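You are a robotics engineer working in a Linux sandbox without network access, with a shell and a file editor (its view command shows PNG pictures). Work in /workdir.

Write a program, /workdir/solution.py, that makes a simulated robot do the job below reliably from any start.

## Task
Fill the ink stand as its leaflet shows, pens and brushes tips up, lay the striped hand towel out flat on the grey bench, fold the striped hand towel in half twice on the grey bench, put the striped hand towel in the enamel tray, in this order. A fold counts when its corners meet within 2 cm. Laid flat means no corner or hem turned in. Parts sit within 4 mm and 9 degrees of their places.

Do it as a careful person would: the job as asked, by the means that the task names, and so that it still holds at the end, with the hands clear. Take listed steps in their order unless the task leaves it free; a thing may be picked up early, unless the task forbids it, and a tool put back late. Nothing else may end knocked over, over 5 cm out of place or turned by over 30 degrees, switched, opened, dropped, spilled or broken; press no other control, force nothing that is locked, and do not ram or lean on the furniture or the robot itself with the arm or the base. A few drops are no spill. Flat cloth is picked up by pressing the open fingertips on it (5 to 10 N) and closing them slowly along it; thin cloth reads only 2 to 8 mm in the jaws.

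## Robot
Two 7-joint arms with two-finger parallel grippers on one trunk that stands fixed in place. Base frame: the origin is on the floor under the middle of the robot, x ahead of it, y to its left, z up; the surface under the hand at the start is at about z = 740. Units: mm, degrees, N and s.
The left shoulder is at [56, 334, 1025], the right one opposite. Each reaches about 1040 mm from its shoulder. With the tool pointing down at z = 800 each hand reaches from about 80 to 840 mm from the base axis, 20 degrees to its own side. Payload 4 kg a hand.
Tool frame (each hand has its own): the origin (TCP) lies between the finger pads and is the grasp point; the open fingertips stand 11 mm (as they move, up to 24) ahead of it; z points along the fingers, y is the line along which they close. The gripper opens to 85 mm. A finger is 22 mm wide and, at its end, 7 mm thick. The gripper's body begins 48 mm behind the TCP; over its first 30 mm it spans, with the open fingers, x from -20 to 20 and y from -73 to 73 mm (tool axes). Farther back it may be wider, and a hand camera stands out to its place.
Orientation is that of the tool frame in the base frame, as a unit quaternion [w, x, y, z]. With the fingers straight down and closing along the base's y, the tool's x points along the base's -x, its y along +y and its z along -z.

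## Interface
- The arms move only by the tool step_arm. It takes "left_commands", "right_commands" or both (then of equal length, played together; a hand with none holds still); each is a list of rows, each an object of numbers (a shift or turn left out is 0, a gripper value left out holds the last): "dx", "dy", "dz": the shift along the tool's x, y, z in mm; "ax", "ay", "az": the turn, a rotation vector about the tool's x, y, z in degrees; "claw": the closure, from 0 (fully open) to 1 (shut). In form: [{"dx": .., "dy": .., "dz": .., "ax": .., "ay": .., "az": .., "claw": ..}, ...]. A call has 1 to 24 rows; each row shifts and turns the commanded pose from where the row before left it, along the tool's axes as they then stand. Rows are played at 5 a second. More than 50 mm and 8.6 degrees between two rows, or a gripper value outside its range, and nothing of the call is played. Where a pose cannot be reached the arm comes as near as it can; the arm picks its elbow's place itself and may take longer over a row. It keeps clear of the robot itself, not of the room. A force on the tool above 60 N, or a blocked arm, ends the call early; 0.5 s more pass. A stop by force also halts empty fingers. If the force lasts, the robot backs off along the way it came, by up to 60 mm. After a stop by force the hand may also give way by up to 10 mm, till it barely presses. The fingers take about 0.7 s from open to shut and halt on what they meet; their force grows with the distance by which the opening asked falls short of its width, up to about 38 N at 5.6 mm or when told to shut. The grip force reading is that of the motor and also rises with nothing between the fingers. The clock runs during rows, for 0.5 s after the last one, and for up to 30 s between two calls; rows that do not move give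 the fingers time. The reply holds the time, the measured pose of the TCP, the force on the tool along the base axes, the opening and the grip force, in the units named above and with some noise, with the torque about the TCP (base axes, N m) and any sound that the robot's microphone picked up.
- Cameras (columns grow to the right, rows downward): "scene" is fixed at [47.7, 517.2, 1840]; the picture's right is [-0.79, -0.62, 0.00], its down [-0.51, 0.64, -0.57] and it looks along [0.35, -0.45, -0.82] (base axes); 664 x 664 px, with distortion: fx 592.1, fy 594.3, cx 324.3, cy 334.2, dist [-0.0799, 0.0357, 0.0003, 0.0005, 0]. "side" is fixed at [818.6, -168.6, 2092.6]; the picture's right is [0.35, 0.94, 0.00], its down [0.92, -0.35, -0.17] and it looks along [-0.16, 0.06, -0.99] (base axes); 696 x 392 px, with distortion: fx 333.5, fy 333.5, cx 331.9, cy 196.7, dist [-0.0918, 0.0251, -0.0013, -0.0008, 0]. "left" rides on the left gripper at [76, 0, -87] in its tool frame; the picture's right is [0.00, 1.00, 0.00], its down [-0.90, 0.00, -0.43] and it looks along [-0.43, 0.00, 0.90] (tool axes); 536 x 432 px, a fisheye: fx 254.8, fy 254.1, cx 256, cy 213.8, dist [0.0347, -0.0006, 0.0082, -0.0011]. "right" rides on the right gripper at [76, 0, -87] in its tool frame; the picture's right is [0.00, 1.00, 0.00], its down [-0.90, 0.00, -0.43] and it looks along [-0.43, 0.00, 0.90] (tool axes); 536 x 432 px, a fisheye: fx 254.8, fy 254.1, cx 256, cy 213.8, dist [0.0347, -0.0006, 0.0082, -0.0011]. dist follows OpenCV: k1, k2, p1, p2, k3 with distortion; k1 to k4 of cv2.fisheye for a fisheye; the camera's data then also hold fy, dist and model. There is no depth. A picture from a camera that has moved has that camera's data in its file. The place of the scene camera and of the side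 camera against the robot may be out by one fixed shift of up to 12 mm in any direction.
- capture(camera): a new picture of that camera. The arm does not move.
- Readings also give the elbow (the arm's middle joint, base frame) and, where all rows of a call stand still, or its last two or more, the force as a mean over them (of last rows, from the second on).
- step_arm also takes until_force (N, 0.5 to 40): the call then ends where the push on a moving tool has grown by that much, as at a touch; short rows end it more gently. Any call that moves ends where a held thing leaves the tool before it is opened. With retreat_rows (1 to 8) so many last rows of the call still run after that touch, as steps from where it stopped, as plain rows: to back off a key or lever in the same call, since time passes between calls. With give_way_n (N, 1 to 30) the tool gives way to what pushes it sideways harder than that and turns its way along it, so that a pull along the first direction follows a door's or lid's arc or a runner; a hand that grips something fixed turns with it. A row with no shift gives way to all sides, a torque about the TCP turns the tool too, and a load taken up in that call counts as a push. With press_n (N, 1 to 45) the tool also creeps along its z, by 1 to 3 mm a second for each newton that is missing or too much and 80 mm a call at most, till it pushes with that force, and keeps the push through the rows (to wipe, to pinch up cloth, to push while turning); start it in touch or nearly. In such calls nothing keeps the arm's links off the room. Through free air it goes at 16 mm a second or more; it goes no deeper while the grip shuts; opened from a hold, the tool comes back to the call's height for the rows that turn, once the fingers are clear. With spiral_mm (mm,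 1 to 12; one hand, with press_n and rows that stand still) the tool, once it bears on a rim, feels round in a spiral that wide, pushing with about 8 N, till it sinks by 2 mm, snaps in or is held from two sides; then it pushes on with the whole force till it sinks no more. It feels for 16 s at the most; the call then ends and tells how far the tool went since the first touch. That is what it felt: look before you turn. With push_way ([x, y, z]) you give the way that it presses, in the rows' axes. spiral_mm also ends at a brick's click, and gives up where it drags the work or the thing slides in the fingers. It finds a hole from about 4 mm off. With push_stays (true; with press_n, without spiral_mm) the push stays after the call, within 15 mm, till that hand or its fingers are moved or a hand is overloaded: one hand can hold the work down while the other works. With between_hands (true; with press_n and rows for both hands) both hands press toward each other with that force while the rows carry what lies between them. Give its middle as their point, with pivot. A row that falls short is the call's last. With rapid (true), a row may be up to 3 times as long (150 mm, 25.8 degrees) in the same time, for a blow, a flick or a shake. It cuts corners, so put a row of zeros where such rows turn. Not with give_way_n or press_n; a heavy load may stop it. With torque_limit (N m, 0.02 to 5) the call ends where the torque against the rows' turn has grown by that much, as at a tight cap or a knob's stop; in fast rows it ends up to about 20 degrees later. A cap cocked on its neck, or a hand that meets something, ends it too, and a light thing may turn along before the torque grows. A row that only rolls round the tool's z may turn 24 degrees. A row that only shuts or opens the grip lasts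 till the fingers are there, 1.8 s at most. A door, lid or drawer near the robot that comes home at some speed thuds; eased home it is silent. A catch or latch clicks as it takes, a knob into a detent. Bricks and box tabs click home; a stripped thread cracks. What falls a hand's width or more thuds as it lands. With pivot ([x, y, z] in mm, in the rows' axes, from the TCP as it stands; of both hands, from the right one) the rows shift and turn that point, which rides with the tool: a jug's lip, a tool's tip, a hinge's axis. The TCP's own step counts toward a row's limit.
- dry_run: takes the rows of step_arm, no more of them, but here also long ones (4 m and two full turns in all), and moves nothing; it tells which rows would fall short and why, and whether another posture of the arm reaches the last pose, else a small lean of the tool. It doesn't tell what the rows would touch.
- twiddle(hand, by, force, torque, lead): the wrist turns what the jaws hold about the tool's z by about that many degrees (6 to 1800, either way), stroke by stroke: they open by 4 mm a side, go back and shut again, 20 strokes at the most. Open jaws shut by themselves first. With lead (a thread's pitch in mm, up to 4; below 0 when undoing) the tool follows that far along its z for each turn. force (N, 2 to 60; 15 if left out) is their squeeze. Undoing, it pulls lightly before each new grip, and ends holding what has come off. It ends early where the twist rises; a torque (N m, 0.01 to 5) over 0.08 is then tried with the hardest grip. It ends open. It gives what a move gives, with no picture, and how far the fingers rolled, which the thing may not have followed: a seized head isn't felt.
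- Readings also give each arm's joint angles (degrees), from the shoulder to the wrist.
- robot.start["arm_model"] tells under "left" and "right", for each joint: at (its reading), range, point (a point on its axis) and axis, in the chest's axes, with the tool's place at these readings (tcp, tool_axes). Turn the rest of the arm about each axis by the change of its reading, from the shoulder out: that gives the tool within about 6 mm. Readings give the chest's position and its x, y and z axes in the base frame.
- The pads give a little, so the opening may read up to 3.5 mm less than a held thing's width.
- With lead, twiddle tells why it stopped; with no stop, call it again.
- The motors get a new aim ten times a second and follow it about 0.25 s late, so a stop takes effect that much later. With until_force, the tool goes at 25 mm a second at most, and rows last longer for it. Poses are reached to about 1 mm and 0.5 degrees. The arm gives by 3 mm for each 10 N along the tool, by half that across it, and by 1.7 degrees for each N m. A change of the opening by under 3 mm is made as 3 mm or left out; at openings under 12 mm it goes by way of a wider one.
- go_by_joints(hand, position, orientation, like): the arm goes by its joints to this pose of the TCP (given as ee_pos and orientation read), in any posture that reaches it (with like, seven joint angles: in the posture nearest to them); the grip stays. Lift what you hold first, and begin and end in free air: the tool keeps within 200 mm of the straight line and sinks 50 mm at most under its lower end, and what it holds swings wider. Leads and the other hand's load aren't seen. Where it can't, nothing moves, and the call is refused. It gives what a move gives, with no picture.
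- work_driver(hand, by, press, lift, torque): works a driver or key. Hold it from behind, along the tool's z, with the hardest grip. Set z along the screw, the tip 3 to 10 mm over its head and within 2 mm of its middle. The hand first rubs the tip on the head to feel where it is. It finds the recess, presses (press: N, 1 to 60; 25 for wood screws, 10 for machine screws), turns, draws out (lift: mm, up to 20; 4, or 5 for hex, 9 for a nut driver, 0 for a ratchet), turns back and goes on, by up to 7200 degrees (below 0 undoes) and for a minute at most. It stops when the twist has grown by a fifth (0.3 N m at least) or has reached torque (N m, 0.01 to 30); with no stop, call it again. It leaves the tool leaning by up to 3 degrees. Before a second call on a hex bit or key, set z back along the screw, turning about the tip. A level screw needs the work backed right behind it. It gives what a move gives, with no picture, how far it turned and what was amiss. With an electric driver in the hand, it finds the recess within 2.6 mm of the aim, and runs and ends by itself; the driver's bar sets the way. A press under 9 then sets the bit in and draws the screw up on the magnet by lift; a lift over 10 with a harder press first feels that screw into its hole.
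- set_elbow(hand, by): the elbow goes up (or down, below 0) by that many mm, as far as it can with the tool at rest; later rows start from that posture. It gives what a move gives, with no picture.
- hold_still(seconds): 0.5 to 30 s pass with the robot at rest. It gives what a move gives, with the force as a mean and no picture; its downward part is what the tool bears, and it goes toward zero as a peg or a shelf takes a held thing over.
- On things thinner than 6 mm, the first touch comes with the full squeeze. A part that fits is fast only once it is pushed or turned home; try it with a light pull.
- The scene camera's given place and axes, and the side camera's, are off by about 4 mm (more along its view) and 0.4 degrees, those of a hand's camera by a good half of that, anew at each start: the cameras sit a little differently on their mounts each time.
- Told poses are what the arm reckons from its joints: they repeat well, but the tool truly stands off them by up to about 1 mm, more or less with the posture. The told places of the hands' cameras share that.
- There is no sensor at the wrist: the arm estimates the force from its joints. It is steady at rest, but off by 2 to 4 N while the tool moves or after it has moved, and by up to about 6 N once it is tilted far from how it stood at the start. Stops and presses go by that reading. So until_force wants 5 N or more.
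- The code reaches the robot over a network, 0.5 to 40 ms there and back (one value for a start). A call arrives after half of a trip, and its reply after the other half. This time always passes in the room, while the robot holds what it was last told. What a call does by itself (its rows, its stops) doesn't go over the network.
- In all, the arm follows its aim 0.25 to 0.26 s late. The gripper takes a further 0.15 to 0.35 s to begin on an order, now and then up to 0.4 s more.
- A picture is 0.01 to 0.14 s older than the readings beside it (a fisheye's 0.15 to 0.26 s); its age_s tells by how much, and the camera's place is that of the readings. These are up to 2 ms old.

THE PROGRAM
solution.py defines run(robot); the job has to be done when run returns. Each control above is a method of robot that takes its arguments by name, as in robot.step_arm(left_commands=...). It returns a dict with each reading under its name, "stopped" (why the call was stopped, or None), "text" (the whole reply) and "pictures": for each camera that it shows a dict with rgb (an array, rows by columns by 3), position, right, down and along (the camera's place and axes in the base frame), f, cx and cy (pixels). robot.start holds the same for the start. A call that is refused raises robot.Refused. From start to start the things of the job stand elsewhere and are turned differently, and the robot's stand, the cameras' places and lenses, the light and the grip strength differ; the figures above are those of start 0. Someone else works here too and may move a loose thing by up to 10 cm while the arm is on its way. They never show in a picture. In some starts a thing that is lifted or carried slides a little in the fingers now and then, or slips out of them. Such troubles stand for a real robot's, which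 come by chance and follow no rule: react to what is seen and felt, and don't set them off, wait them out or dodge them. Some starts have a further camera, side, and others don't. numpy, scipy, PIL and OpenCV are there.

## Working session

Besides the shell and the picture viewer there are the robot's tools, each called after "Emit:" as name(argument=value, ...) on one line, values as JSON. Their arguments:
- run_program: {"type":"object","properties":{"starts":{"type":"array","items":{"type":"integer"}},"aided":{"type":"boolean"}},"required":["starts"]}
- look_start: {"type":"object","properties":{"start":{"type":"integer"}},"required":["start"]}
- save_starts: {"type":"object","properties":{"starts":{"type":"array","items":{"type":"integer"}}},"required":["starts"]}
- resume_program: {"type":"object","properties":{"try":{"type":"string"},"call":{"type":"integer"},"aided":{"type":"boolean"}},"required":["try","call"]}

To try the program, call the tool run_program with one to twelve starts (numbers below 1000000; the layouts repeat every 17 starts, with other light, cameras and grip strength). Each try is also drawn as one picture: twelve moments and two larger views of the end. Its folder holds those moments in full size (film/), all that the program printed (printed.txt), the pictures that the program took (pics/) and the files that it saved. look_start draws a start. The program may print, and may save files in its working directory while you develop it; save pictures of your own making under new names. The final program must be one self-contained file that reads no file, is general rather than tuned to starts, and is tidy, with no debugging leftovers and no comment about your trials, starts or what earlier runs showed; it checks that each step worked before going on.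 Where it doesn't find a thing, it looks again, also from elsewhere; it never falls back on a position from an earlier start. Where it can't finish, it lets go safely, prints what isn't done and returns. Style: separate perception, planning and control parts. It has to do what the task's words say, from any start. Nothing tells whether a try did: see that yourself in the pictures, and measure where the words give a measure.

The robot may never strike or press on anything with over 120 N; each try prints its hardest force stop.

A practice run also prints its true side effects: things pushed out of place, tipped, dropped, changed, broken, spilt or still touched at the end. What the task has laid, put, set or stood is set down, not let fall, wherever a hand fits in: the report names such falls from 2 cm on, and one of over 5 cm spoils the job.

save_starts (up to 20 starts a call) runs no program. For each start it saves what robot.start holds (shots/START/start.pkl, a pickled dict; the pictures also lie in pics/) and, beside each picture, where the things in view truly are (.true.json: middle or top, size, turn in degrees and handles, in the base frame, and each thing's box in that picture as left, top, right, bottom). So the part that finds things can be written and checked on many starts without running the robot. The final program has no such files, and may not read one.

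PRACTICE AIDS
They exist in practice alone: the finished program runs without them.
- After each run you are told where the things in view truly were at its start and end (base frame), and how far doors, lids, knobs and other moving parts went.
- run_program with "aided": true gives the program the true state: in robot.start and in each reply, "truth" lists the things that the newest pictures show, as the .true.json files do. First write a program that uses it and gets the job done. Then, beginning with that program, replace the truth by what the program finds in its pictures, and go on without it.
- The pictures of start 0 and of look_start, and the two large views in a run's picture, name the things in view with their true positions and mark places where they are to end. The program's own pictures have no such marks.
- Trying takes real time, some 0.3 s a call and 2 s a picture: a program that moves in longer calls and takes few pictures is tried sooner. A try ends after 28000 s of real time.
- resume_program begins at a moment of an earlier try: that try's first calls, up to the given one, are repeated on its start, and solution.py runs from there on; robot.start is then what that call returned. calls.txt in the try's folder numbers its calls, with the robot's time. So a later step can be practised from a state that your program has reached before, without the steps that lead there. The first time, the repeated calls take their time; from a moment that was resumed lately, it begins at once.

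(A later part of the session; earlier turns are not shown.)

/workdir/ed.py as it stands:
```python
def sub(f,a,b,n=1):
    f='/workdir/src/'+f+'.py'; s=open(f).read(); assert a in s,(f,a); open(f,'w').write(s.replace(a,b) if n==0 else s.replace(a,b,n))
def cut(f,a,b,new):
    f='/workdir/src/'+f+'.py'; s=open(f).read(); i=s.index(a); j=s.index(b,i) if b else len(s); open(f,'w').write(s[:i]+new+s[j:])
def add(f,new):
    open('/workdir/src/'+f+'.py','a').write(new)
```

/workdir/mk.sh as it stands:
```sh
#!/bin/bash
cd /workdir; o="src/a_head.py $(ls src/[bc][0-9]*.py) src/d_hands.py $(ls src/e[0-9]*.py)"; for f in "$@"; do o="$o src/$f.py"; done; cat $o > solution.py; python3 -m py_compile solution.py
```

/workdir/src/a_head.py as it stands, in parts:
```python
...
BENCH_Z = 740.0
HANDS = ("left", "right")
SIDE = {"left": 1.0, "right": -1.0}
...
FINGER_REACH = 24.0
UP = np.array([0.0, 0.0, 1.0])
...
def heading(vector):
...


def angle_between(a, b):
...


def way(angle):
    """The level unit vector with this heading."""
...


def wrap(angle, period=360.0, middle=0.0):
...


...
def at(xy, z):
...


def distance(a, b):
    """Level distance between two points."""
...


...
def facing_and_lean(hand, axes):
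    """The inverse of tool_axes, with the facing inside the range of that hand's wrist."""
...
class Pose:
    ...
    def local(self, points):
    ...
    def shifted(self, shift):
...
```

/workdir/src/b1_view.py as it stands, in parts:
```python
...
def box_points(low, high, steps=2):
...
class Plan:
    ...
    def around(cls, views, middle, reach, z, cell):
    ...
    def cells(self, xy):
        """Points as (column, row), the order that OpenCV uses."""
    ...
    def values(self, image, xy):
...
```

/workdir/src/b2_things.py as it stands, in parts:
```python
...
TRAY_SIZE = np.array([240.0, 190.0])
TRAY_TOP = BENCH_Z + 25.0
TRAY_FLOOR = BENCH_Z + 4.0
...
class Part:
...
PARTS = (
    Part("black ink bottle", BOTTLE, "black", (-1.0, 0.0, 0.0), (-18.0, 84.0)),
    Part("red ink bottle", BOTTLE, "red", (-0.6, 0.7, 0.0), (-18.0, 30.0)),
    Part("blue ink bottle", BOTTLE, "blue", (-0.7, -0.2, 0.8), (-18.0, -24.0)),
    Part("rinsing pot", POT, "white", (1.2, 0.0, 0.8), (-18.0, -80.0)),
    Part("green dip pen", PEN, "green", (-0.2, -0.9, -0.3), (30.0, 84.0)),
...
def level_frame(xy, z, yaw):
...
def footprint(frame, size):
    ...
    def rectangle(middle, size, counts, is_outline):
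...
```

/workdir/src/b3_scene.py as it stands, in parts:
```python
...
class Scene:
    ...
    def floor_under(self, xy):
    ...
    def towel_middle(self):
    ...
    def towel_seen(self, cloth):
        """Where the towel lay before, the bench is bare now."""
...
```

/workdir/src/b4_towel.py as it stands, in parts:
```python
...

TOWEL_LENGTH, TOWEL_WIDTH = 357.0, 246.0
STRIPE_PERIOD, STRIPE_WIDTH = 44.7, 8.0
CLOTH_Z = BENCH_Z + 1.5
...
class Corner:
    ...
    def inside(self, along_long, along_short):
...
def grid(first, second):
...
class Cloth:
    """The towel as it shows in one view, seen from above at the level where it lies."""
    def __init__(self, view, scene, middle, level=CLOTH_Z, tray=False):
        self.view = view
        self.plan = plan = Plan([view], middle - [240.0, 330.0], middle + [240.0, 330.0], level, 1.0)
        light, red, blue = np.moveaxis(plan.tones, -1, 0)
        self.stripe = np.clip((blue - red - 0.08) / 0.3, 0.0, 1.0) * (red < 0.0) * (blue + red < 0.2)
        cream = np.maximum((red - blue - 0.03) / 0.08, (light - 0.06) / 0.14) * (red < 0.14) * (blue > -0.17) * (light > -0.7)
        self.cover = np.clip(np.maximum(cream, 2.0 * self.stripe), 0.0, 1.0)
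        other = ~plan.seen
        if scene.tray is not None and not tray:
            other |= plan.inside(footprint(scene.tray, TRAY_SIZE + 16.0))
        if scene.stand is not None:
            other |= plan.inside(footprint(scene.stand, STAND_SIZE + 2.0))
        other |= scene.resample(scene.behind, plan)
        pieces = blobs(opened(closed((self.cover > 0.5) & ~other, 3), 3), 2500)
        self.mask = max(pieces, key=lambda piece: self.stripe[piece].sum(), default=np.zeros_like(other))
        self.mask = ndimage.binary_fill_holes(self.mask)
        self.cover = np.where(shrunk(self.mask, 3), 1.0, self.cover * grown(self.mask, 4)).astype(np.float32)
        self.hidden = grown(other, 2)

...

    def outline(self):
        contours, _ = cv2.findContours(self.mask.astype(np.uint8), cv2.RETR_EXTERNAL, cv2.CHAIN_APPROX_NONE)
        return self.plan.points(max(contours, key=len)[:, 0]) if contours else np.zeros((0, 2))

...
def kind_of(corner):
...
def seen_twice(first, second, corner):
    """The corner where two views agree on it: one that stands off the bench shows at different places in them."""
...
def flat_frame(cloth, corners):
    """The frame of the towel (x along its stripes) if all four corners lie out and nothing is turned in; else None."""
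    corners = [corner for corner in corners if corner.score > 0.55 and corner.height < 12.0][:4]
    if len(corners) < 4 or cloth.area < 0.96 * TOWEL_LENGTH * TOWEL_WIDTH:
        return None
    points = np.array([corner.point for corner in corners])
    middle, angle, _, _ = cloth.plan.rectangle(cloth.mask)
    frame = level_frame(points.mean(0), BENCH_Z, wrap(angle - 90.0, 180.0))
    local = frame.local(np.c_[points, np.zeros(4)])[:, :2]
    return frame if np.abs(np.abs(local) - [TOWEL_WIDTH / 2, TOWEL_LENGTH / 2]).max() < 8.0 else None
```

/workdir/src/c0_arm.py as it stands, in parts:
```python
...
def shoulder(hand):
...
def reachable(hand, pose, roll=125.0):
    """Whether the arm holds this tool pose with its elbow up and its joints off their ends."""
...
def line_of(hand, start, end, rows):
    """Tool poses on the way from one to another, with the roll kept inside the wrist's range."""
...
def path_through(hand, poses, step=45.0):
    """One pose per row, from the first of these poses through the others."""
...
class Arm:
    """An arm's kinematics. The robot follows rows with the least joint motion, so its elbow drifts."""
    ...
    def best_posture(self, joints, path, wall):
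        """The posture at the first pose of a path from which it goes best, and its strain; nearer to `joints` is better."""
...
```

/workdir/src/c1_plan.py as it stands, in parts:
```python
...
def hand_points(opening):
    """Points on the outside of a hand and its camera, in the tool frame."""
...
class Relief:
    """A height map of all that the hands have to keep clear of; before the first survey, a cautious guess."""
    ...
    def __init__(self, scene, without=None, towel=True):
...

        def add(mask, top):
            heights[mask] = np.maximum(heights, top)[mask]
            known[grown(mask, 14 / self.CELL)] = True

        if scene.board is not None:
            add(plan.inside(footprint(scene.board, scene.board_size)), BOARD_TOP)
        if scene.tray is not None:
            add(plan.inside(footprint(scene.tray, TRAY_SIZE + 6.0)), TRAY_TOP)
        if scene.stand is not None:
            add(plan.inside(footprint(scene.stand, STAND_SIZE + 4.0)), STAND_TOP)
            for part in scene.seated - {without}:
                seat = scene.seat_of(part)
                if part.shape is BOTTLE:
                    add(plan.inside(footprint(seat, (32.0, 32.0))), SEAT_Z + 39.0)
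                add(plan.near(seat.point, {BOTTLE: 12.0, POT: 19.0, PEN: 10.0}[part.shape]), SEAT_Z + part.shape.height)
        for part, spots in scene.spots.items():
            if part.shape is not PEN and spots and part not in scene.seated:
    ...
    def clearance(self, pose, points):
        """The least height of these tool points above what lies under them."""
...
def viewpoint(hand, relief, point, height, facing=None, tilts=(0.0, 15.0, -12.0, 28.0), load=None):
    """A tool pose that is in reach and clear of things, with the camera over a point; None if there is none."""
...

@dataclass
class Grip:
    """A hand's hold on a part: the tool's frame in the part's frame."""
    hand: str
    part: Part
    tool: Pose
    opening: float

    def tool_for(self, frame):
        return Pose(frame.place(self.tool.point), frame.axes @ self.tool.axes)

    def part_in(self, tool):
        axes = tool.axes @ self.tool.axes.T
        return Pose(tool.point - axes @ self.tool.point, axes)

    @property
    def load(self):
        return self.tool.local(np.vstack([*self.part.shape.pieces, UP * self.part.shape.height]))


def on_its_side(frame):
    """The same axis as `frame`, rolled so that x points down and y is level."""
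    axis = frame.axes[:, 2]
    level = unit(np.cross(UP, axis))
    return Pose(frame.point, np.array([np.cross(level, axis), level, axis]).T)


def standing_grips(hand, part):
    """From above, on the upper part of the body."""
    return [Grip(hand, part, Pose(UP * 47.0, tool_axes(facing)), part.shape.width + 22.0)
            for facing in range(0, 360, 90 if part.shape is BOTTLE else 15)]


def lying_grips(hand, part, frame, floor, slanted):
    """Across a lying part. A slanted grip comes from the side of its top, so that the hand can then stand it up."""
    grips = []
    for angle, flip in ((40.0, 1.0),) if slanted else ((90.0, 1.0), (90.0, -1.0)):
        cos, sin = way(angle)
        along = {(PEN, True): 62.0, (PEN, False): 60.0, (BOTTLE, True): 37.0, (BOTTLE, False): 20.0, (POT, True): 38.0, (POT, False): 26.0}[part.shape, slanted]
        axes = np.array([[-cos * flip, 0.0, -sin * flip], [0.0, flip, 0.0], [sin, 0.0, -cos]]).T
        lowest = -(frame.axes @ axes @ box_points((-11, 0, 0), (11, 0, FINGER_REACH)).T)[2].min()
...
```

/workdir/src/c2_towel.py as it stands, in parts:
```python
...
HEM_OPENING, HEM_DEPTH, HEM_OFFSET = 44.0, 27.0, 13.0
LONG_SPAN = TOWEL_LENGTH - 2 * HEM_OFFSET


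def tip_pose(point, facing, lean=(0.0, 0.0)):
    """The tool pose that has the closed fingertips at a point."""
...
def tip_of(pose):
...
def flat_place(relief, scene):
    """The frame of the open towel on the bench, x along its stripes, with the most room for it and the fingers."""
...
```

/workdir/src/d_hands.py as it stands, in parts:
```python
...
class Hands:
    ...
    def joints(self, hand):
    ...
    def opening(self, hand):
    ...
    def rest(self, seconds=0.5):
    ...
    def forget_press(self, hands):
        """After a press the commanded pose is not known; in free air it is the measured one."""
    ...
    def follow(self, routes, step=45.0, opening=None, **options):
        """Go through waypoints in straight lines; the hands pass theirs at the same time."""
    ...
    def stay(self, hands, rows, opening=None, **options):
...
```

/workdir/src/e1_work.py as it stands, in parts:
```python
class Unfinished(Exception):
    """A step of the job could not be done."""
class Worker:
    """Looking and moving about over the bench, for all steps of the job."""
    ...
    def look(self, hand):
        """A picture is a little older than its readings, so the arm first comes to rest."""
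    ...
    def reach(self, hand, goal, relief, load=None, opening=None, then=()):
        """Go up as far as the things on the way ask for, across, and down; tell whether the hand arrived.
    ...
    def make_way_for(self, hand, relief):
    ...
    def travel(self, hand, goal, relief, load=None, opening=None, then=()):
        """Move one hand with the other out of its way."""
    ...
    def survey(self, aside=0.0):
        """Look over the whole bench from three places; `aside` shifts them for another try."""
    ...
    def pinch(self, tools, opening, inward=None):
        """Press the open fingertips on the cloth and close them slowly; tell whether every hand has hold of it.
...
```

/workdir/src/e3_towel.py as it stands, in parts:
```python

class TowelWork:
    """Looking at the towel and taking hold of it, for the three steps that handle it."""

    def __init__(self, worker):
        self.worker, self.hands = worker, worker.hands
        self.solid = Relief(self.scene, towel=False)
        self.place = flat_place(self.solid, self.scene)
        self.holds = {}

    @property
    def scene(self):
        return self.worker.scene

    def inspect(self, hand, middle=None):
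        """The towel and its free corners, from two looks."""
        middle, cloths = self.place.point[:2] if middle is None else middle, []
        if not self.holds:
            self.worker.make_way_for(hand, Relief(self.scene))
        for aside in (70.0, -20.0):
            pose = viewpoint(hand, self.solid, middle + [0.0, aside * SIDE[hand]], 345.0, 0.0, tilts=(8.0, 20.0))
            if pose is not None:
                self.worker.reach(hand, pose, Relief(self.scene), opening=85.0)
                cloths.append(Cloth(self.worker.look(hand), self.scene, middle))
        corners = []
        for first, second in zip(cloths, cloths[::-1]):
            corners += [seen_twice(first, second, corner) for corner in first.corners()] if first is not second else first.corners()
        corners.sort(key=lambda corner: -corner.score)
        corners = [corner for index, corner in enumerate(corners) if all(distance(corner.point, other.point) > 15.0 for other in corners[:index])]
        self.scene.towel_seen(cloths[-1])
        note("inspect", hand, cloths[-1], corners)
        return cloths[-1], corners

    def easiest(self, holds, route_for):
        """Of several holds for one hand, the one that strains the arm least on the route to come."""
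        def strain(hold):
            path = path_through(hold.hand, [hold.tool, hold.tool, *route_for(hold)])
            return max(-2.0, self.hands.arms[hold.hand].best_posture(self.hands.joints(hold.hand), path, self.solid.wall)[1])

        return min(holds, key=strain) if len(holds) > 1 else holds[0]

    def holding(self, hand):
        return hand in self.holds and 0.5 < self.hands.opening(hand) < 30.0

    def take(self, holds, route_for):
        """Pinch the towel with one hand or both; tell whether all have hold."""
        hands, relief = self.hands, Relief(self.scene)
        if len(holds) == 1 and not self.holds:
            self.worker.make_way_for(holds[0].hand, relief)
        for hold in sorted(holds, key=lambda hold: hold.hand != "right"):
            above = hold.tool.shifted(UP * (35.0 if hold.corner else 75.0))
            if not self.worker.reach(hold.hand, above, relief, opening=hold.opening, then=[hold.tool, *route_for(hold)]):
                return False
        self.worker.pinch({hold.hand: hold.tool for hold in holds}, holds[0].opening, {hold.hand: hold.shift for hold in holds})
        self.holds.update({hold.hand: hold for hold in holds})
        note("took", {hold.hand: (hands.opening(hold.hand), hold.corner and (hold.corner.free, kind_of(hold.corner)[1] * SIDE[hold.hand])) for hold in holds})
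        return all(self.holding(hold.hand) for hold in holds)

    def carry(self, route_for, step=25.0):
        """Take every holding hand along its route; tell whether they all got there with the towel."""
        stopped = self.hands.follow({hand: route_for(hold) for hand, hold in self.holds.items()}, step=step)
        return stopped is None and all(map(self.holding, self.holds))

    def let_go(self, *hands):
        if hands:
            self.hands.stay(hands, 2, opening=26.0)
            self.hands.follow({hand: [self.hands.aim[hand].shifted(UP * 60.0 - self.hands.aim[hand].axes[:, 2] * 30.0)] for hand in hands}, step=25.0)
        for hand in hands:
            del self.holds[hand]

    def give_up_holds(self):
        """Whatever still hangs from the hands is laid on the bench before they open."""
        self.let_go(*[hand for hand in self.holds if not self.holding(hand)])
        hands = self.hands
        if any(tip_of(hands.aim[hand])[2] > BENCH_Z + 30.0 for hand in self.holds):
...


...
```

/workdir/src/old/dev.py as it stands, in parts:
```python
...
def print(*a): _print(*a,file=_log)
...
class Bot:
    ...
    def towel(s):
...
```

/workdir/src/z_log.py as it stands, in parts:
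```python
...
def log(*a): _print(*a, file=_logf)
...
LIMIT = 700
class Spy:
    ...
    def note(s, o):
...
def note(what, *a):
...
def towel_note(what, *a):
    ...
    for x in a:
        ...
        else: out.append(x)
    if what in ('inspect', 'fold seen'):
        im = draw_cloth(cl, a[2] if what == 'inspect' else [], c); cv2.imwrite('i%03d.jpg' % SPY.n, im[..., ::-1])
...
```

```bash
cd /workdir && python3 - <<'E'
from ed import *
sub('b4_towel','TOWEL_LENGTH, TOWEL_WIDTH = 357.0, 246.0','TOWEL_LENGTH, TOWEL_WIDTH = 354.0, 256.0')
sub('b4_towel','STRIPE_PERIOD, STRIPE_WIDTH = 44.7, 8.0','STRIPE_PERIOD, STRIPE_WIDTH = 44.4, 8.0')
sub('b4_towel','''        other = ~plan.seen
''','''        other = ~plan.seen | (plan.xy[..., 0] < scene.front - 14.0)
''')
sub('b4_towel','''    def outline(self):''','''    def covers(self, points):
        return bool((self.plan.values(self.mask, points) > 0.5).all())

    def outline(self):''')
sub('b4_towel','cloth.area < 0.96 * TOWEL_LENGTH','cloth.area < 0.95 * TOWEL_LENGTH')
sub('c1_plan','''            add(plan.inside(footprint(scene.tray, TRAY_SIZE + 6.0)), TRAY_TOP)
''','''            floor = plan.inside(footprint(scene.tray, TRAY_SIZE - 30.0))
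            add(floor, TRAY_FLOOR)
            add(plan.inside(footprint(scene.tray, TRAY_SIZE + 6.0)) & ~floor, TRAY_TOP)
''')
cut('c2_towel','@dataclass\nclass Hold',None,'''@dataclass
class Hold:
    """A pinch on the towel: where the tool presses, and how it shifts while the jaws close."""
    hand: str
    tool: Pose
    opening: float
    shift: np.ndarray
    camera_inward: bool = True
    corner: Corner = None

    def pose(self, frame, x, y, height, lean=(0.0, 0.0)):
        """The tool over a point of a frame, turned so that the held hem points to the other hand's side; y is outward."""
        side = SIDE[self.hand]
        facing = frame.yaw - 90.0 * side * (1.0 if self.camera_inward else -1.0)
        return tip_pose(frame.place([x, y * side, height]), facing, frame.axes[:2, :2] @ [lean[0], lean[1] * side])

    def near_pose(self, frame, x, y, height, lean=0.0):
        """Close to the robot the wrist has to lean ahead: as little as will do."""
        poses = [self.pose(frame, x, y, height, (more, 0.0)) for more in np.arange(lean, max(lean, 44.0) + 1.0, 2.0)]
        return next((pose for pose in poses if reachable(self.hand, pose.shifted([-6.0, 0.0, 0.0]), 180.0)), poses[-1])


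def pinch_pose(hand, point, facing, opening, relief, scene):
    """A tool with both open fingertips just over the ground, leaning only about the line of its jaws; None if there is none."""
    floor = scene.floor_under(point)
    for tilt in (0.0, 7.0, -7.0, 14.0, -14.0, 21.0, -21.0):
        tool = tip_pose(at(point - way(facing) * 0.3 * tilt, floor + 5.0 + 0.2 * abs(tilt)), facing, way(facing) * tilt)
        fingers = tool.place(box_points((-4, -opening / 2 - 5, FINGER_REACH), (4, opening / 2 + 5, FINGER_REACH)))
        if reachable(hand, tool, 130.0) and fingers[:, 0].min() > scene.front and relief.clearance(tool, hand_points(opening + 2.0)) > 2.0:
            return tool
    return None


def corner_holds(hand, corner, relief, scene):
    """At a corner, closing across its long hem. Where little of it lies free, the outer finger sweeps it up from the bench."""
    depth, shift = (HEM_DEPTH, 0.0) if corner.free > 46.0 else (HEM_DEPTH - 13.0, HEM_OPENING / 2)
    point, holds = corner.inside(HEM_OFFSET, depth), []
    for inward in (True, False):
        tool = pinch_pose(hand, point, heading(corner.long * (1.0 if inward else -1.0)), HEM_OPENING, relief, scene)
        if tool is not None:
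            holds.append(Hold(hand, tool, HEM_OPENING, corner.short * shift, inward, corner))
    return holds


def square_holds(hand, point, frame, opening, relief, scene, shift=0.0):
    """Holds at a point with the jaws closing along a frame's x."""
    holds = []
    for inward in (True, False):
        tool = pinch_pose(hand, point, frame.yaw - 90.0 * SIDE[hand] * (1.0 if inward else -1.0), opening, relief, scene)
        if tool is not None:
            holds.append(Hold(hand, tool, opening, frame.axes[:2, 0] * shift, inward))
    return holds


def plain_holds(hand, point, relief, scene):
    """From above on whatever lies there, with the jaws turned any way."""
    pointing = heading(at(point, 0.0) - shoulder(hand))
    tools = [pinch_pose(hand, point, pointing + turned, HEM_OPENING, relief, scene) for turned in (0.0, 45.0, -45.0, 90.0, -90.0)]
    return [Hold(hand, tool, HEM_OPENING, np.zeros(2)) for tool in tools if tool is not None][:1]


def sliding_poses(hand, start, goal, facing, relief):
    """Closed fingertips over two points of the bench, turned alike and as near to `facing` as may be; None if there are none."""
    for lean in (0.0, 10.0, 20.0):
        for turned in (0.0, 45.0, -45.0, 90.0, -90.0, 135.0, -135.0, 180.0):
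            poses = [tip_pose(at(point, BENCH_Z + 6.0), facing + turned, (lean, 0.0)) for point in (start, goal)]
            if all(reachable(hand, pose, 130.0) and relief.clearance(pose, hand_points(0.0)) > 2.0 for pose in poses):
                return poses
    return None


def hands_apart(first, second):
    """The least distance between two hands at these tool poses."""
    points = hand_points(HEM_OPENING)
    return float(np.linalg.norm(first.place(points)[:, None] - second.place(points), axis=-1).min())


def raise_route(hold, place, tool):
    """Up from where the tool is, till the towel hangs free from one hand."""
    start = place.local(tip_of(tool))
    return [hold.pose(place, 0.4 * start[0], 0.5 * start[1] * SIDE[hold.hand], 230.0, (0.0, 10.0)),
            hold.pose(place, -5.0, -190.0, 465.0, (0.0, 30.0))]


def draw_route(hold, place):
    """Down towards the hand's own side, so that the towel trails out on the bench."""
    return [hold.pose(place, -5.0, -170.0, 400.0, (0.0, 30.0)), hold.pose(place, 10.0, 255.0, 62.0, (0.0, 10.0))]


def hang_pose(hold, place, span):
    return hold.pose(place, -20.0, span / 2, 285.0, (12.0, 0.0))


def diagonal_route(hold, place, span, away):
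    """Lay what hangs between the hands on the bench, going away from the robot or towards it."""
    if not away:
        return [hold.pose(place, TOWEL_WIDTH / 2, span / 2, 235.0, (5.0, 0.0)), hold.near_pose(place, -100.0, span / 2, 36.0)]
    return [hold.pose(place, -TOWEL_WIDTH / 2 - 35.0, span / 2, 255.0, (22.0, 0.0)),
            hold.pose(place, -TOWEL_WIDTH / 2 - 25.0, span / 2, 212.0, (22.0, 0.0)),
            hold.pose(place, 50.0, span / 2, 58.0, (8.0, 0.0)),
            hold.pose(place, 95.0, span / 2, 36.0, (5.0, 0.0))]


def edge_route(hold, edge, span):
    """From the far side, past a place to look from, to just beyond the bench's front edge."""
    top, end = hold.pose(edge, TOWEL_WIDTH + 22.0, span / 2, 255.0, (5.0, 0.0)), hold.near_pose(edge, -PAST_EDGE, span / 2, 14.0)
    return [top, line_of(hold.hand, top, end, 3)[1], end]


@dataclass
class Drape:
    """How to lay a towel that hangs from its crease: along a frame's x, with the fingertips ending at `end`."""
    frame: Pose
    span: float
    length: float
    end: float
    run_up: float
    opening: float
    rim: float = 0.0

    def low(self, lean):
        return 3.0 + (self.opening / 2 + 7.0) * np.sin(np.radians(lean))

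    def route(self, hold, lean):
        """The tail always trails: it meets the bench at a slant, or is drawn over a rim."""
        frame, y, start = self.frame, self.span / 2, self.end - self.length - self.run_up
        lift = hold.pose(level_frame(tip_of(hold.tool), BENCH_Z, frame.yaw), 0.0, 0.0, self.length + 30.0 + 2.0 * self.rim, (8.0, 0.0))
        arc = [way(angle) * (self.length - 22.0) + [start, self.rim] for angle in (102.0, 70.0, 45.0, 22.0)]
        steps = [(arc[0][0], self.length + 2.0 * self.rim), *arc] if self.rim else [(start, self.length + 20.0)]
        return [lift, *(hold.near_pose(frame, x, y, height, 12.0) for x, height in steps),
                hold.pose(frame, self.end - 28.0, y, self.low(lean) + 17.0, (max(15.0, lean - 5.0), 0.0)),
                hold.pose(frame, self.end, y, self.low(lean), (lean, 0.0))]

    def retreat(self, hold, lean):
        """Out of the fold without lifting it: ahead first, then up."""
        ahead = 14.0 if self.rim else 26.0
        return [hold.pose(self.frame, self.end + ahead, self.span / 2, self.low(lean) + 14.0, (0.8 * lean, 0.0)),
                hold.pose(self.frame, self.end + ahead + 8.0, self.span / 2, self.low(lean) + 75.0, (0.5 * lean, 0.0))]

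    def steepest_lean(self, holds, relief):
        """The steepest lean at the end that is in reach and keeps the hands off the things around."""
        body = hand_points(self.opening)
        body = body[body[:, 2] < 0.0]
        for lean in (50.0, 43.0, 36.0, 29.0):
            if all(reachable(hold.hand, pose, 135.0) and relief.clearance(pose, body) > 6.0
                   for hold in holds for pose in self.route(hold, lean)[-2:] + self.retreat(hold, lean)):
                return lean
        return 22.0
''')
sub('c2_towel','LONG_SPAN = TOWEL_LENGTH - 2 * HEM_OFFSET\n','LONG_SPAN = TOWEL_LENGTH - 2 * HEM_OFFSET\nPAST_EDGE = 20.0\n')
open('src/e3_towel.py','w').write('''
class TowelWork:
    """Looking at the towel and taking hold of it, for the three steps that handle it."""

    def __init__(self, worker):
        self.worker, self.hands = worker, worker.hands
        self.holds = {}
        self.settle()

    @property
    def scene(self):
        return self.worker.scene

    def settle(self):
        """Choose where the towel is to lie, from the latest survey."""
        self.solid = Relief(self.scene, towel=False)
        self.place = flat_place(self.solid, self.scene)
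        self.edge = level_frame((self.scene.front, self.place.point[1]), BENCH_Z, 0.0)

    def inspect(self, hand, middle=None):
        """The towel and its free corners, from two looks."""
        middle, cloths = self.place.point[:2] if middle is None else middle, []
        if not self.holds:
            self.worker.make_way_for(hand, Relief(self.scene))
        for aside in (70.0, -20.0):
            pose = viewpoint(hand, self.solid, middle + [0.0, aside * SIDE[hand]], 345.0, 0.0, tilts=(8.0, 20.0))
            if pose is not None:
                self.worker.reach(hand, pose, Relief(self.scene), opening=85.0)
            cloths.append(Cloth(self.worker.look(hand), self.scene, middle))
        corners = [seen_twice(first, second, corner) for first, second in zip(cloths, cloths[::-1]) for corner in first.corners()]
        corners.sort(key=lambda corner: -corner.score)
        corners = [corner for index, corner in enumerate(corners) if all(distance(corner.point, other.point) > 15.0 for other in corners[:index])]
        self.scene.towel_seen(cloths[-1])
        note("inspect", hand, cloths[-1], corners)
        return cloths[-1], corners

    def easiest(self, holds, route_for):
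        """Of several holds for one hand, the one that strains the arm least on the route to come."""
        def strain(hold):
            path = path_through(hold.hand, [hold.tool, hold.tool, *route_for(hold)])
            return max(-2.0, self.hands.arms[hold.hand].best_posture(self.hands.joints(hold.hand), path, self.solid.wall)[1])

        return min(holds, key=strain) if len(holds) > 1 else holds[0]

    def holding(self, hand):
        return hand in self.holds and 0.5 < self.hands.opening(hand) < 30.0

    def take(self, holds, route_for):
        """Pinch the towel with one hand or both; tell whether all have hold."""
        hands, relief = self.hands, Relief(self.scene)
        if len(holds) == 1 and not self.holds:
            self.worker.make_way_for(holds[0].hand, relief)
        for hold in sorted(holds, key=lambda hold: hold.hand != "right"):
            above = hold.tool.shifted(UP * (35.0 if hold.corner else 75.0))
            if not self.worker.reach(hold.hand, above, relief, opening=hold.opening, then=[hold.tool, *route_for(hold)]):
                return False
        self.worker.pinch({hold.hand: hold.tool for hold in holds}, holds[0].opening, {hold.hand: hold.shift for hold in holds})
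        self.holds.update({hold.hand: hold for hold in holds})
        note("took", {hold.hand: (hands.opening(hold.hand), hold.corner and (hold.corner.free, kind_of(hold.corner)[1] * SIDE[hold.hand])) for hold in holds})
        return all(self.holding(hold.hand) for hold in holds)

    def carry(self, route_for, step=25.0, **options):
        """Take every holding hand along its route; tell whether they all got there with the towel."""
        stopped = self.hands.follow({hand: route_for(hold) for hand, hold in self.holds.items()}, step=step, **options)
        return stopped is None and all(map(self.holding, self.holds))

    def shake(self, swing):
        """Loosen the folds of the hanging towel."""
        aim = dict(self.hands.aim)
        return self.carry(lambda hold: [aim[hold.hand].shifted(np.multiply(swing, share)) for share in (1, -1, 1, -1, 1, -1, 0, 0)], 140.0, rapid=True)

    def let_go(self, *hands):
        if hands:
            self.hands.stay(hands, 2, opening=30.0)
            self.hands.follow({hand: [self.hands.aim[hand].shifted(UP * 60.0 - self.hands.aim[hand].axes[:, 2] * 30.0)] for hand in hands}, step=25.0)
        for hand in hands:
            del self.holds[hand]

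    def give_up_holds(self):
        """Whatever still hangs from the hands is first laid in the middle of its place."""
        hands, place = self.hands, self.place
        for _ in range(3):
            self.let_go(*[hand for hand in self.holds if not self.holding(hand)])
            tips = [tip_of(hands.aim[hand]) for hand in self.holds]
            if all(tip[2] < BENCH_Z + 30.0 and tip[0] > self.scene.front + 10.0 for tip in tips):
                break
            if len(tips) == 2:
                span = distance(*tips) - 15.0
                self.carry(lambda hold: [*diagonal_route(hold, place, span, True)[:-1], hold.pose(place, 85.0, span / 2, 20.0)])
                continue
            self.worker.make_way_for(next(iter(self.holds)), Relief(self.scene))
            drawn_out = tips[0][2] < BENCH_Z + 70.0 and tips[0][0] > self.scene.front + 30.0
            self.carry(lambda hold: ([] if drawn_out else raise_route(hold, place, hands.aim[hold.hand]) + draw_route(hold, place))
                       + [hold.pose(place, 20.0, 150.0, 18.0, (10.0, 0.0))])
        self.let_go(*self.holds)


class Spreader:
    """The second step: find the two corners of a long hem, let the towel hang from them and lay it out."""

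    def __init__(self, work):
        self.work, self.hands = work, work.hands

    def run(self):
        """The frame of the towel once it lies flat on the bench."""
        work, slid = self.work, False
        middle = work.scene.towel_middle()
        for _ in range(ROUNDS):
            cloth, corners = work.inspect("right", middle)
            middle, flat = None, flat_frame(cloth, corners)
            if flat is not None and (slid or footprint(flat, (TOWEL_WIDTH, TOWEL_LENGTH))[:, 0].min() > work.scene.front + 2.0):
                return flat
            slid = flat is not None
            corners = [corner for corner in corners if corner.score > 0.55 and corner.height < 14.0]
            pair = self.long_pair(corners)
            if slid:
                self.slide(flat, work.place)
            elif pair is None:
                self.work_from_one_corner(cloth, corners)
            elif work.take(pair, self.spread_route):
                self.stretch_and_lay()
            work.give_up_holds()
        raise Unfinished("the towel is not laid out flat")

    def spread_route(self, hold):
        return [hang_pose(hold, self.work.place, LONG_SPAN), *edge_route(hold, self.work.edge, LONG_SPAN)]

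    def long_pair(self, corners):
        """Holds for both hands on two corners whose long hems point at each other."""
        work, pairs = self.work, []
        for left in corners:
            for right in corners:
                across = left.point - right.point
                skew = max(angle_between(right.long, across), angle_between(left.long, -across))
                if left.striped != right.striped and 160.0 < np.linalg.norm(across) < TOWEL_LENGTH + 12.0 and across[1] > 0.5 * abs(across[0]) and skew < 60.0:
                    pairs.append((0.01 * skew - left.score - right.score, left, right))
        for _, left, right in sorted(pairs, key=lambda pair: pair[0]):
            holds = [corner_holds(hand, corner, work.solid, work.scene) for hand, corner in zip(HANDS, (left, right))]
            if all(holds):
                pair = [work.easiest(choices, self.spread_route) for choices in holds]
                if hands_apart(pair[0].tool, pair[1].tool) > 35.0:
                    return pair
        return None

    def work_from_one_corner(self, cloth, corners):
        """The right hand keeps one corner while the left tries others. Drawn out, the towel ends in a corner;
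        stretched between those two and laid down, it shows the other two."""
        work, place = self.work, self.work.place

        def route(hold):
            return raise_route(hold, place, hold.tool) + draw_route(hold, place) + self.spread_route(hold)

        choices = [corner_holds("right", corner, work.solid, work.scene) for corner in sorted(corners, key=lambda corner: -corner_merit(corner))]
        choices += [plain_holds("right", point, work.solid, work.scene) for point in cloth.tips()]
        anchor = next((work.easiest(holds, route) for holds in choices if holds), None)
        if anchor is None or not work.take([anchor], route) or not work.carry(lambda hold: raise_route(hold, place, hold.tool), 30.0):
            return
        note("raised")
        if SHAKE and not work.shake([0.0, 35.0, 45.0]):
            return
        note("shaken")
        if not work.carry(lambda hold: draw_route(hold, place), 30.0) or anchor.corner is None or self.hands.opening("right") > 4.5:
            return
        for _ in range(3):
            second = self.second_hold(anchor, *work.inspect("left"))
            if second is None:
                return
            if not work.take([second], self.spread_route):
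                work.let_go(*work.holds.keys() & {"left"})
            elif not self.stretch_and_lay():
                return

    def second_hold(self, anchor, cloth, corners):
        """A hold for the left hand on the other corner of the held hem, or else on the far end of the towel."""
        work, held = self.work, self.hands.aim["right"]
        others = [corner for corner in corners if corner.striped != anchor.corner.striped and corner.score > 0.5 and corner.height < 14.0]
        others.sort(key=lambda corner: (distance(corner.point, held.point) > TOWEL_LENGTH + 5.0) - corner_merit(corner))
        choices = [corner_holds("left", corner, work.solid, work.scene) for corner in others]
        choices += [plain_holds("left", point, work.solid, work.scene) for point in sorted(cloth.tips(), key=lambda point: -distance(point, held.point))[:2]]
        choices = [[hold for hold in holds if hands_apart(hold.tool, held) > 35.0 and distance(hold.tool.point, held.point) > 170.0] for holds in choices]
        return next((work.easiest(holds, self.spread_route) for holds in choices if holds), None)

    def stretch(self):
        """Lift the towel, pull it taut and shake it; the span between the hands, or None."""
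        work, hands, place = self.work, self.hands, self.work.place
        span = np.clip(distance(hands.aim["left"].point, hands.aim["right"].point) - 25.0, 235.0, 370.0)
        if not work.carry(lambda hold: [hang_pose(hold, place, span)]):
            return None
        hands.rest()
        work.carry(lambda hold: [hang_pose(hold, place, 435.0)], 5.0, until_force=6.0)
        span = distance(tip_of(hands.pose("left")), tip_of(hands.pose("right"))) - 6.0
        note("stretched", span)
        if all(map(work.holding, HANDS)) and work.carry(lambda hold: [hang_pose(hold, place, span - 35.0)]) and work.shake([50.0, 0.0, 35.0]):
            note("shaken")
            return span
        return None

    def stretch_and_lay(self):
        """Lay down what the hands hold. Unless it was a long hem, the right hand keeps its hold and True is returned."""
        work, place = self.work, self.work.place
        span = self.stretch()
        if span is None:
            return False
        if abs(span - LONG_SPAN) < 35.0:
            if not work.carry(lambda hold: edge_route(hold, work.edge, span)[:2]):
                return False
            if self.trails_open():
                self.lay_over_edge(span)
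                return False
        away = kind_of(work.holds["right"].corner)[1] < 0
        if not work.carry(lambda hold: [hang_pose(hold, place, span), *diagonal_route(hold, place, span, away)]):
            return False
        work.let_go("left")
        return True

    def trails_open(self):
        """Whether the whole lower hem trails far behind the hands, so that the towel will stay on the bench when let go."""
        for hand in HANDS:
            tip = tip_of(self.hands.aim[hand])[:2]
            cloth = Cloth(self.work.worker.look(hand), self.work.scene, tip + [60.0, -100.0 * SIDE[hand]])
            wide = cloth.covers(tip + grid([70.0, 100.0, 125.0], -SIDE[hand] * np.array([35.0, 90.0, 150.0])))
            note("trail", hand, cloth, wide, [int(cloth.plan.xy[:, 0, 0][cloth.mask[:, int(cloth.plan.cells(tip - [0, SIDE[hand] * y])[0])]].max(initial=0) - tip[0]) for y in (35, 90, 150)])
            if not wide:
                return False
        return True

    def lay_over_edge(self, span):
        """A pinched hem stays turned in. Let go over the bench's edge it falls open, and the towel is then slid back."""
        work = self.work
        if work.carry(lambda hold: edge_route(hold, work.edge, span)[2:]):
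            self.hands.stay(HANDS, 4, opening=34.0)
            self.hands.follow({hand: [self.hands.aim[hand].shifted(UP * 50.0)] for hand in HANDS}, step=20.0)
            work.holds.clear()
            note("released")
            self.slide(work.edge.shifted([TOWEL_WIDTH / 2 - PAST_EDGE - 52.0, 0.0, 0.0]), work.place.shifted([5.0, 0.0, 0.0]))

    def slide(self, frame, goal):
        """Draw the open towel from one frame to another under the closed fingertips of both hands."""
        work, hands, poses = self.work, self.hands, {}
        for hand in HANDS:
            spot = [TOWEL_WIDTH / 2 - 45.0, SIDE[hand] * (TOWEL_LENGTH / 2 - 48.0), 0.0]
            poses[hand] = sliding_poses(hand, frame.place(spot), goal.place(spot), facing_and_lean(hand, hands.aim[hand].axes)[0], work.solid)
        for hand in HANDS[::-1]:
            if poses[hand] is None or not work.worker.reach(hand, poses[hand][0].shifted(UP * 25.0), work.solid, opening=0.0, then=poses[hand]):
                return
        hands.follow({hand: poses[hand][:1] for hand in HANDS}, until_force=8.0)
        hands.stay(HANDS, 4, press_n=6.0)
        hands.follow({hand: [hands.aim[hand].shifted(end.point - start.point)] for hand, (start, end) in poses.items()}, step=10.0, press_n=6.0)
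        hands.follow({hand: [hands.aim[hand].shifted(UP * 40.0)] for hand in HANDS}, step=20.0)
        hands.forget_press(HANDS)
        note("slid")


class Folder:
    """The last two steps. A fold is made by lifting the towel at its middle line and laying it down again."""

    def __init__(self, work):
        self.work, self.hands = work, work.hands

    def drape(self, choices, plan):
        """Take the towel with one of each hand's holds and lay it as planned; tell whether that went through."""
        work = self.work
        if not all(choices):
            return False
        holds = [work.easiest(options, lambda hold: plan.route(hold, 45.0)) for options in choices]
        lean = plan.steepest_lean(holds, work.solid)
        done = work.take(holds, lambda hold: plan.route(hold, lean)) and work.carry(lambda hold: plan.route(hold, lean)[:2], 20.0)
        note("fold hangs")
        done = done and work.carry(lambda hold: plan.route(hold, lean)[2:], 20.0)
        note("fold laid", done, lean)
        if done:
            self.hands.stay(work.holds, 2, opening=plan.opening)
            self.hands.follow({hand: plan.retreat(hold, lean) for hand, hold in work.holds.items()}, step=15.0)
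            work.holds.clear()
        work.give_up_holds()
        return done

    def outline(self, middle, along, **options):
        """The frame of the folded towel, with x near the heading `along`, and its length and width."""
        work = self.work
        work.worker.travel("right", viewpoint("right", work.solid, middle, 345.0, 0.0, tilts=(8.0, 20.0)), Relief(work.scene), opening=85.0)
        cloth = Cloth(work.worker.look("right"), work.scene, middle, BENCH_Z + 6.0, **options)
        work.scene.towel_seen(cloth)
        middle, angle, length, width = cloth.plan.rectangle(cloth.mask)
        note("fold seen", cloth, angle, length, width, 100 * cloth.area / length / width)
        return level_frame(middle, BENCH_Z, wrap(angle, 180.0, along)), length, width

    def run(self, flat):
        work, scene, place = self.work, self.work.scene, self.work.place
        span = LONG_SPAN - 2.0
        choices = [square_holds(hand, flat.place([0.0, SIDE[hand] * span / 2, 0.0])[:2], flat, 44.0, work.solid, scene) for hand in HANDS]
        if not self.drape(choices, Drape(place, span - 2.0, TOWEL_WIDTH / 2 - 14.0, 35.0, 65.0, 17.0)):
            return
        strip, _, _ = self.outline(place.place([-25.0, 0.0, 0.0])[:2], -90.0)
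        length = TOWEL_LENGTH / 2 - 14.0
        if not self.drape([square_holds("right", strip.point[:2], strip, 60.0, work.solid, scene)], Drape(strip, 0.0, length, 100.0, 85.0, 25.0)):
            return
        packet, long, _ = self.outline(strip.place([20.0, 0.0, 0.0])[:2], -90.0)
        tray = level_frame(scene.tray.point, TRAY_FLOOR, scene.tray.yaw)
        for _ in range(3):
            holds = square_holds("right", packet.place([long / 2 - 13.0, 0.0, 0.0])[:2], packet, 50.0, work.solid, scene, -25.0)
            if not self.drape([holds], Drape(tray, 0.0, length, 78.0, 35.0, 22.0, TRAY_TOP - TRAY_FLOOR)):
                return
            packet, long, _ = self.outline(tray.point[:2], tray.yaw, tray=True)
''')
add('b4_towel','''

def corner_merit(corner):
    """How sure a pinch there is to take this corner and nothing else."""
    return corner.score + min(corner.free, 50.0) / 100.0
''')
sub('z_log',"if what in ('inspect', 'fold seen'):","if what in ('inspect', 'fold seen', 'trail'):")
E
cat > src/y4.py <<'E'
ROUNDS=10; LIMIT=330; SHAKE=(START//17)%2
def run(robot):
    global SPY
    SPY=robot=Spy(robot); W=robot.worker=Worker(robot)
    try:
        W.survey(); W.scene.seated=set(PARTS)
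        work=TowelWork(W); log('* place',work.place.point,work.place.yaw,W.scene.front)
        flat=Spreader(work).run(); log('* FLAT')
        Folder(work).run(flat); log('* DONE')
    except Unfinished as e: log('* UNFINISHED',e)
    except TimeoutError: log('* LIMIT')
    except Exception:
        import traceback; log('* CRASH', traceback.format_exc())
E
./mk.sh z_log y4; cat > t4.py <<'E'
from tl import *
for s,front,y in ((11,194,-104),(7,194,-204),(12,242,-150),(15,298,-38)):
    st=pickle.load(open('shots/%d/start.pkl'%s,'rb')); arms={h:Arm(st,h) for h in HANDS}
    pl=level_frame((front+148,y),BENCH_Z,0.); h='right'
    for name,fr,D,p0 in (('f2',level_frame((front+125,y),BENCH_Z,-90.),lambda f:Drape(f,0.,163.,100.,85.,25.),(front+125,y)),('tray',level_frame((front+170,y-310),TRAY_FLOOR,5.),lambda f:Drape(f,0.,163.,78.,35.,22.,21.),(front+125,y-95))):
        for inw in (True,False):
          for lean in (50,36,22):
            hold=Hold(h,tip_pose(at(p0,745),0. if inw else 180.),44,None,inw); d=D(fr)
            route=d.route(hold,lean)+d.retreat(hold,lean)
            path=path_through(h,[hold.tool,hold.tool,*route]); j,strain=arms[h].best_posture(np.zeros(7),path,y-12-590)
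            print(s,name,inw,lean,'strain %.0f'%strain,[int(reachable(h,p,135.)) for p in route],[int(np.linalg.norm(facing_and_lean(h,p.axes)[1:])) for p in route])
E
python3 t4.py
```

```text
11 f2 True 50 strain 5 [1, 1, 1, 1, 1, 1] [7, 11, 44, 49, 39, 24]
11 f2 True 36 strain 5 [1, 1, 0, 1, 1, 1] [7, 11, 30, 35, 28, 17]
11 f2 True 22 strain 1 [1, 1, 1, 0, 1, 1] [7, 11, 16, 21, 17, 10]
11 f2 False 50 strain 26 [0, 1, 0, 0, 0, 0] [7, 11, 44, 49, 39, 24]
11 f2 False 36 strain 7 [0, 1, 0, 0, 0, 0] [7, 11, 30, 35, 28, 17]
11 f2 False 22 strain 1 [0, 1, 0, 0, 0, 0] [7, 11, 16, 21, 17, 10]
11 tray True 50 strain 1 [1, 1, 1, 1, 1, 1, 1, 1, 1, 1] [7, 11, 11, 11, 11, 11, 44, 49, 39, 24]
11 tray True 36 strain 1 [1, 1, 1, 1, 1, 1, 1, 1, 1, 1] [7, 11, 11, 11, 11, 11, 30, 35, 28, 17]
11 tray True 22 strain 1 [1, 1, 1, 1, 1, 1, 1, 1, 1, 1] [7, 11, 11, 11, 11, 11, 16, 21, 17, 10]
11 tray False 50 strain -4 [1, 1, 1, 1, 1, 1, 1, 1, 1, 1] [7, 11, 11, 11, 11, 11, 44, 49, 39, 24]
11 tray False 36 strain -4 [1, 1, 1, 1, 1, 1, 1, 1, 1, 1] [7, 11, 11, 11, 11, 11, 30, 35, 28, 17]
11 tray False 22 strain -4 [1, 1, 1, 1, 1, 1, 1, 1, 1, 1] [7, 11, 11, 11, 11, 11, 16, 21, 17, 10]
7 f2 True 50 strain 1 [1, 1, 1, 1, 1, 1] [7, 11, 44, 49, 39, 24]
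7 f2 True 36 strain 1 [1, 1, 1, 1, 1, 1] [7, 11, 30, 35, 28, 17]
7 f2 True 22 strain -1 [1, 1, 1, 1, 1, 1] [7, 11, 16, 21, 17, 10]
7 f2 False 50 strain 9 [0, 0, 0, 0, 0, 0] [7, 11, 44, 49, 39, 24]
7 f2 False 36 strain 8 [0, 0, 0, 0, 0, 0] [7, 11, 30, 35, 28, 17]
7 f2 False 22 strain -1 [0, 0, 0, 0, 0, 0] [7, 11, 16, 21, 17, 10]
7 tray True 50 strain 3 [1, 1, 1, 1, 1, 1, 1, 1, 1, 1] [7, 11, 11, 11, 11, 11, 44, 49, 39, 24]
7 tray True 36 strain 3 [1, 1, 1, 1, 1, 1, 1, 1, 1, 1] [7, 11, 11, 11, 11, 11, 30, 35, 28, 17]
7 tray True 22 strain 3 [1, 1, 1, 1, 1, 1, 1, 1, 1, 1] [7, 11, 11, 11, 11, 11, 16, 21, 17, 10]
7 tray False 50 strain -0 [1, 1, 1, 1, 1, 1, 1, 1, 1, 1] [7, 11, 11, 11, 11, 11, 44, 49, 39, 24]
7 tray False 36 strain -0 [1, 1, 1, 1, 1, 1, 1, 1, 1, 1] [7, 11, 11, 11, 11, 11, 30, 35, 28, 17]
7 tray False 22 strain -0 [1, 1, 1, 1, 1, 1, 1, 1, 1, 1] [7, 11, 11, 11, 11, 11, 16, 21, 17, 10]
12 f2 True 50 strain -2 [1, 1, 1, 1, 1, 1] [7, 11, 44, 49, 39, 24]
12 f2 True 36 strain -3 [1, 1, 1, 1, 1, 1] [7, 11, 30, 35, 28, 17]
12 f2 True 22 strain -3 [1, 1, 1, 1, 1, 1] [7, 11, 16, 21, 17, 10]
12 f2 False 50 strain 23 [0, 0, 0, 0, 0, 0] [7, 11, 44, 49, 39, 24]
12 f2 False 36 strain 6 [0, 0, 0, 0, 0, 0] [7, 11, 30, 35, 28, 17]
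12 f2 False 22 strain -2 [0, 0, 0, 0, 0, 0] [7, 11, 16, 21, 17, 10]
12 tray True 50 strain 1 [1, 1, 1, 1, 1, 1, 1, 0, 1, 1] [7, 11, 11, 11, 11, 11, 44, 49, 39, 24]
12 tray True 36 strain -1 [1, 1, 1, 1, 1, 1, 1, 1, 1, 1] [7, 11, 11, 11, 11, 11, 30, 35, 28, 17]
12 tray True 22 strain -1 [1, 1, 1, 1, 1, 1, 1, 1, 1, 1] [7, 11, 11, 11, 11, 11, 16, 21, 17, 10]
12 tray False 50 strain 1 [1, 1, 1, 1, 1, 1, 1, 0, 1, 1] [7, 11, 11, 11, 11, 11, 44, 49, 39, 24]
12 tray False 36 strain -4 [1, 1, 1, 1, 1, 1, 1, 1, 1, 1] [7, 11, 11, 11, 11, 11, 30, 35, 28, 17]
12 tray False 22 strain -4 [1, 1, 1, 1, 1, 1, 1, 1, 1, 1] [7, 11, 11, 11, 11, 11, 16, 21, 17, 10]
15 f2 True 50 strain -3 [1, 1, 1, 1, 1, 1] [7, 11, 44, 49, 39, 24]
15 f2 True 36 strain -3 [1, 1, 1, 1, 1, 1] [7, 11, 30, 35, 28, 17]
15 f2 True 22 strain -3 [1, 1, 1, 1, 1, 1] [7, 11, 16, 21, 17, 10]
15 f2 False 50 strain 23 [0, 1, 0, 0, 0, 0] [7, 11, 44, 49, 39, 24]
15 f2 False 36 strain 7 [0, 1, 0, 0, 0, 0] [7, 11, 30, 35, 28, 17]
15 f2 False 22 strain -3 [0, 1, 0, 0, 0, 0] [7, 11, 16, 21, 17, 10]
15 tray True 50 strain 41 [1, 1, 1, 1, 1, 1, 0, 0, 0, 1] [7, 11, 11, 11, 11, 11, 44, 49, 39, 24]
15 tray True 36 strain -6 [1, 1, 1, 1, 1, 1, 1, 1, 1, 1] [7, 11, 11, 11, 11, 11, 30, 35, 28, 17]
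15 tray True 22 strain -6 [1, 1, 1, 1, 1, 1, 1, 1, 1, 1] [7, 11, 11, 11, 11, 11, 16, 21, 17, 10]
15 tray False 50 strain 42 [1, 1, 1, 1, 1, 1, 0, 0, 0, 1] [7, 11, 11, 11, 11, 11, 44, 49, 39, 24]
15 tray False 36 strain -3 [1, 1, 1, 1, 1, 1, 1, 1, 1, 1] [7, 11, 11, 11, 11, 11, 30, 35, 28, 17]
15 tray False 22 strain -3 [1, 1, 1, 1, 1, 1, 1, 1, 1, 1] [7, 11, 11, 11, 11, 11, 16, 21, 17, 10]
```

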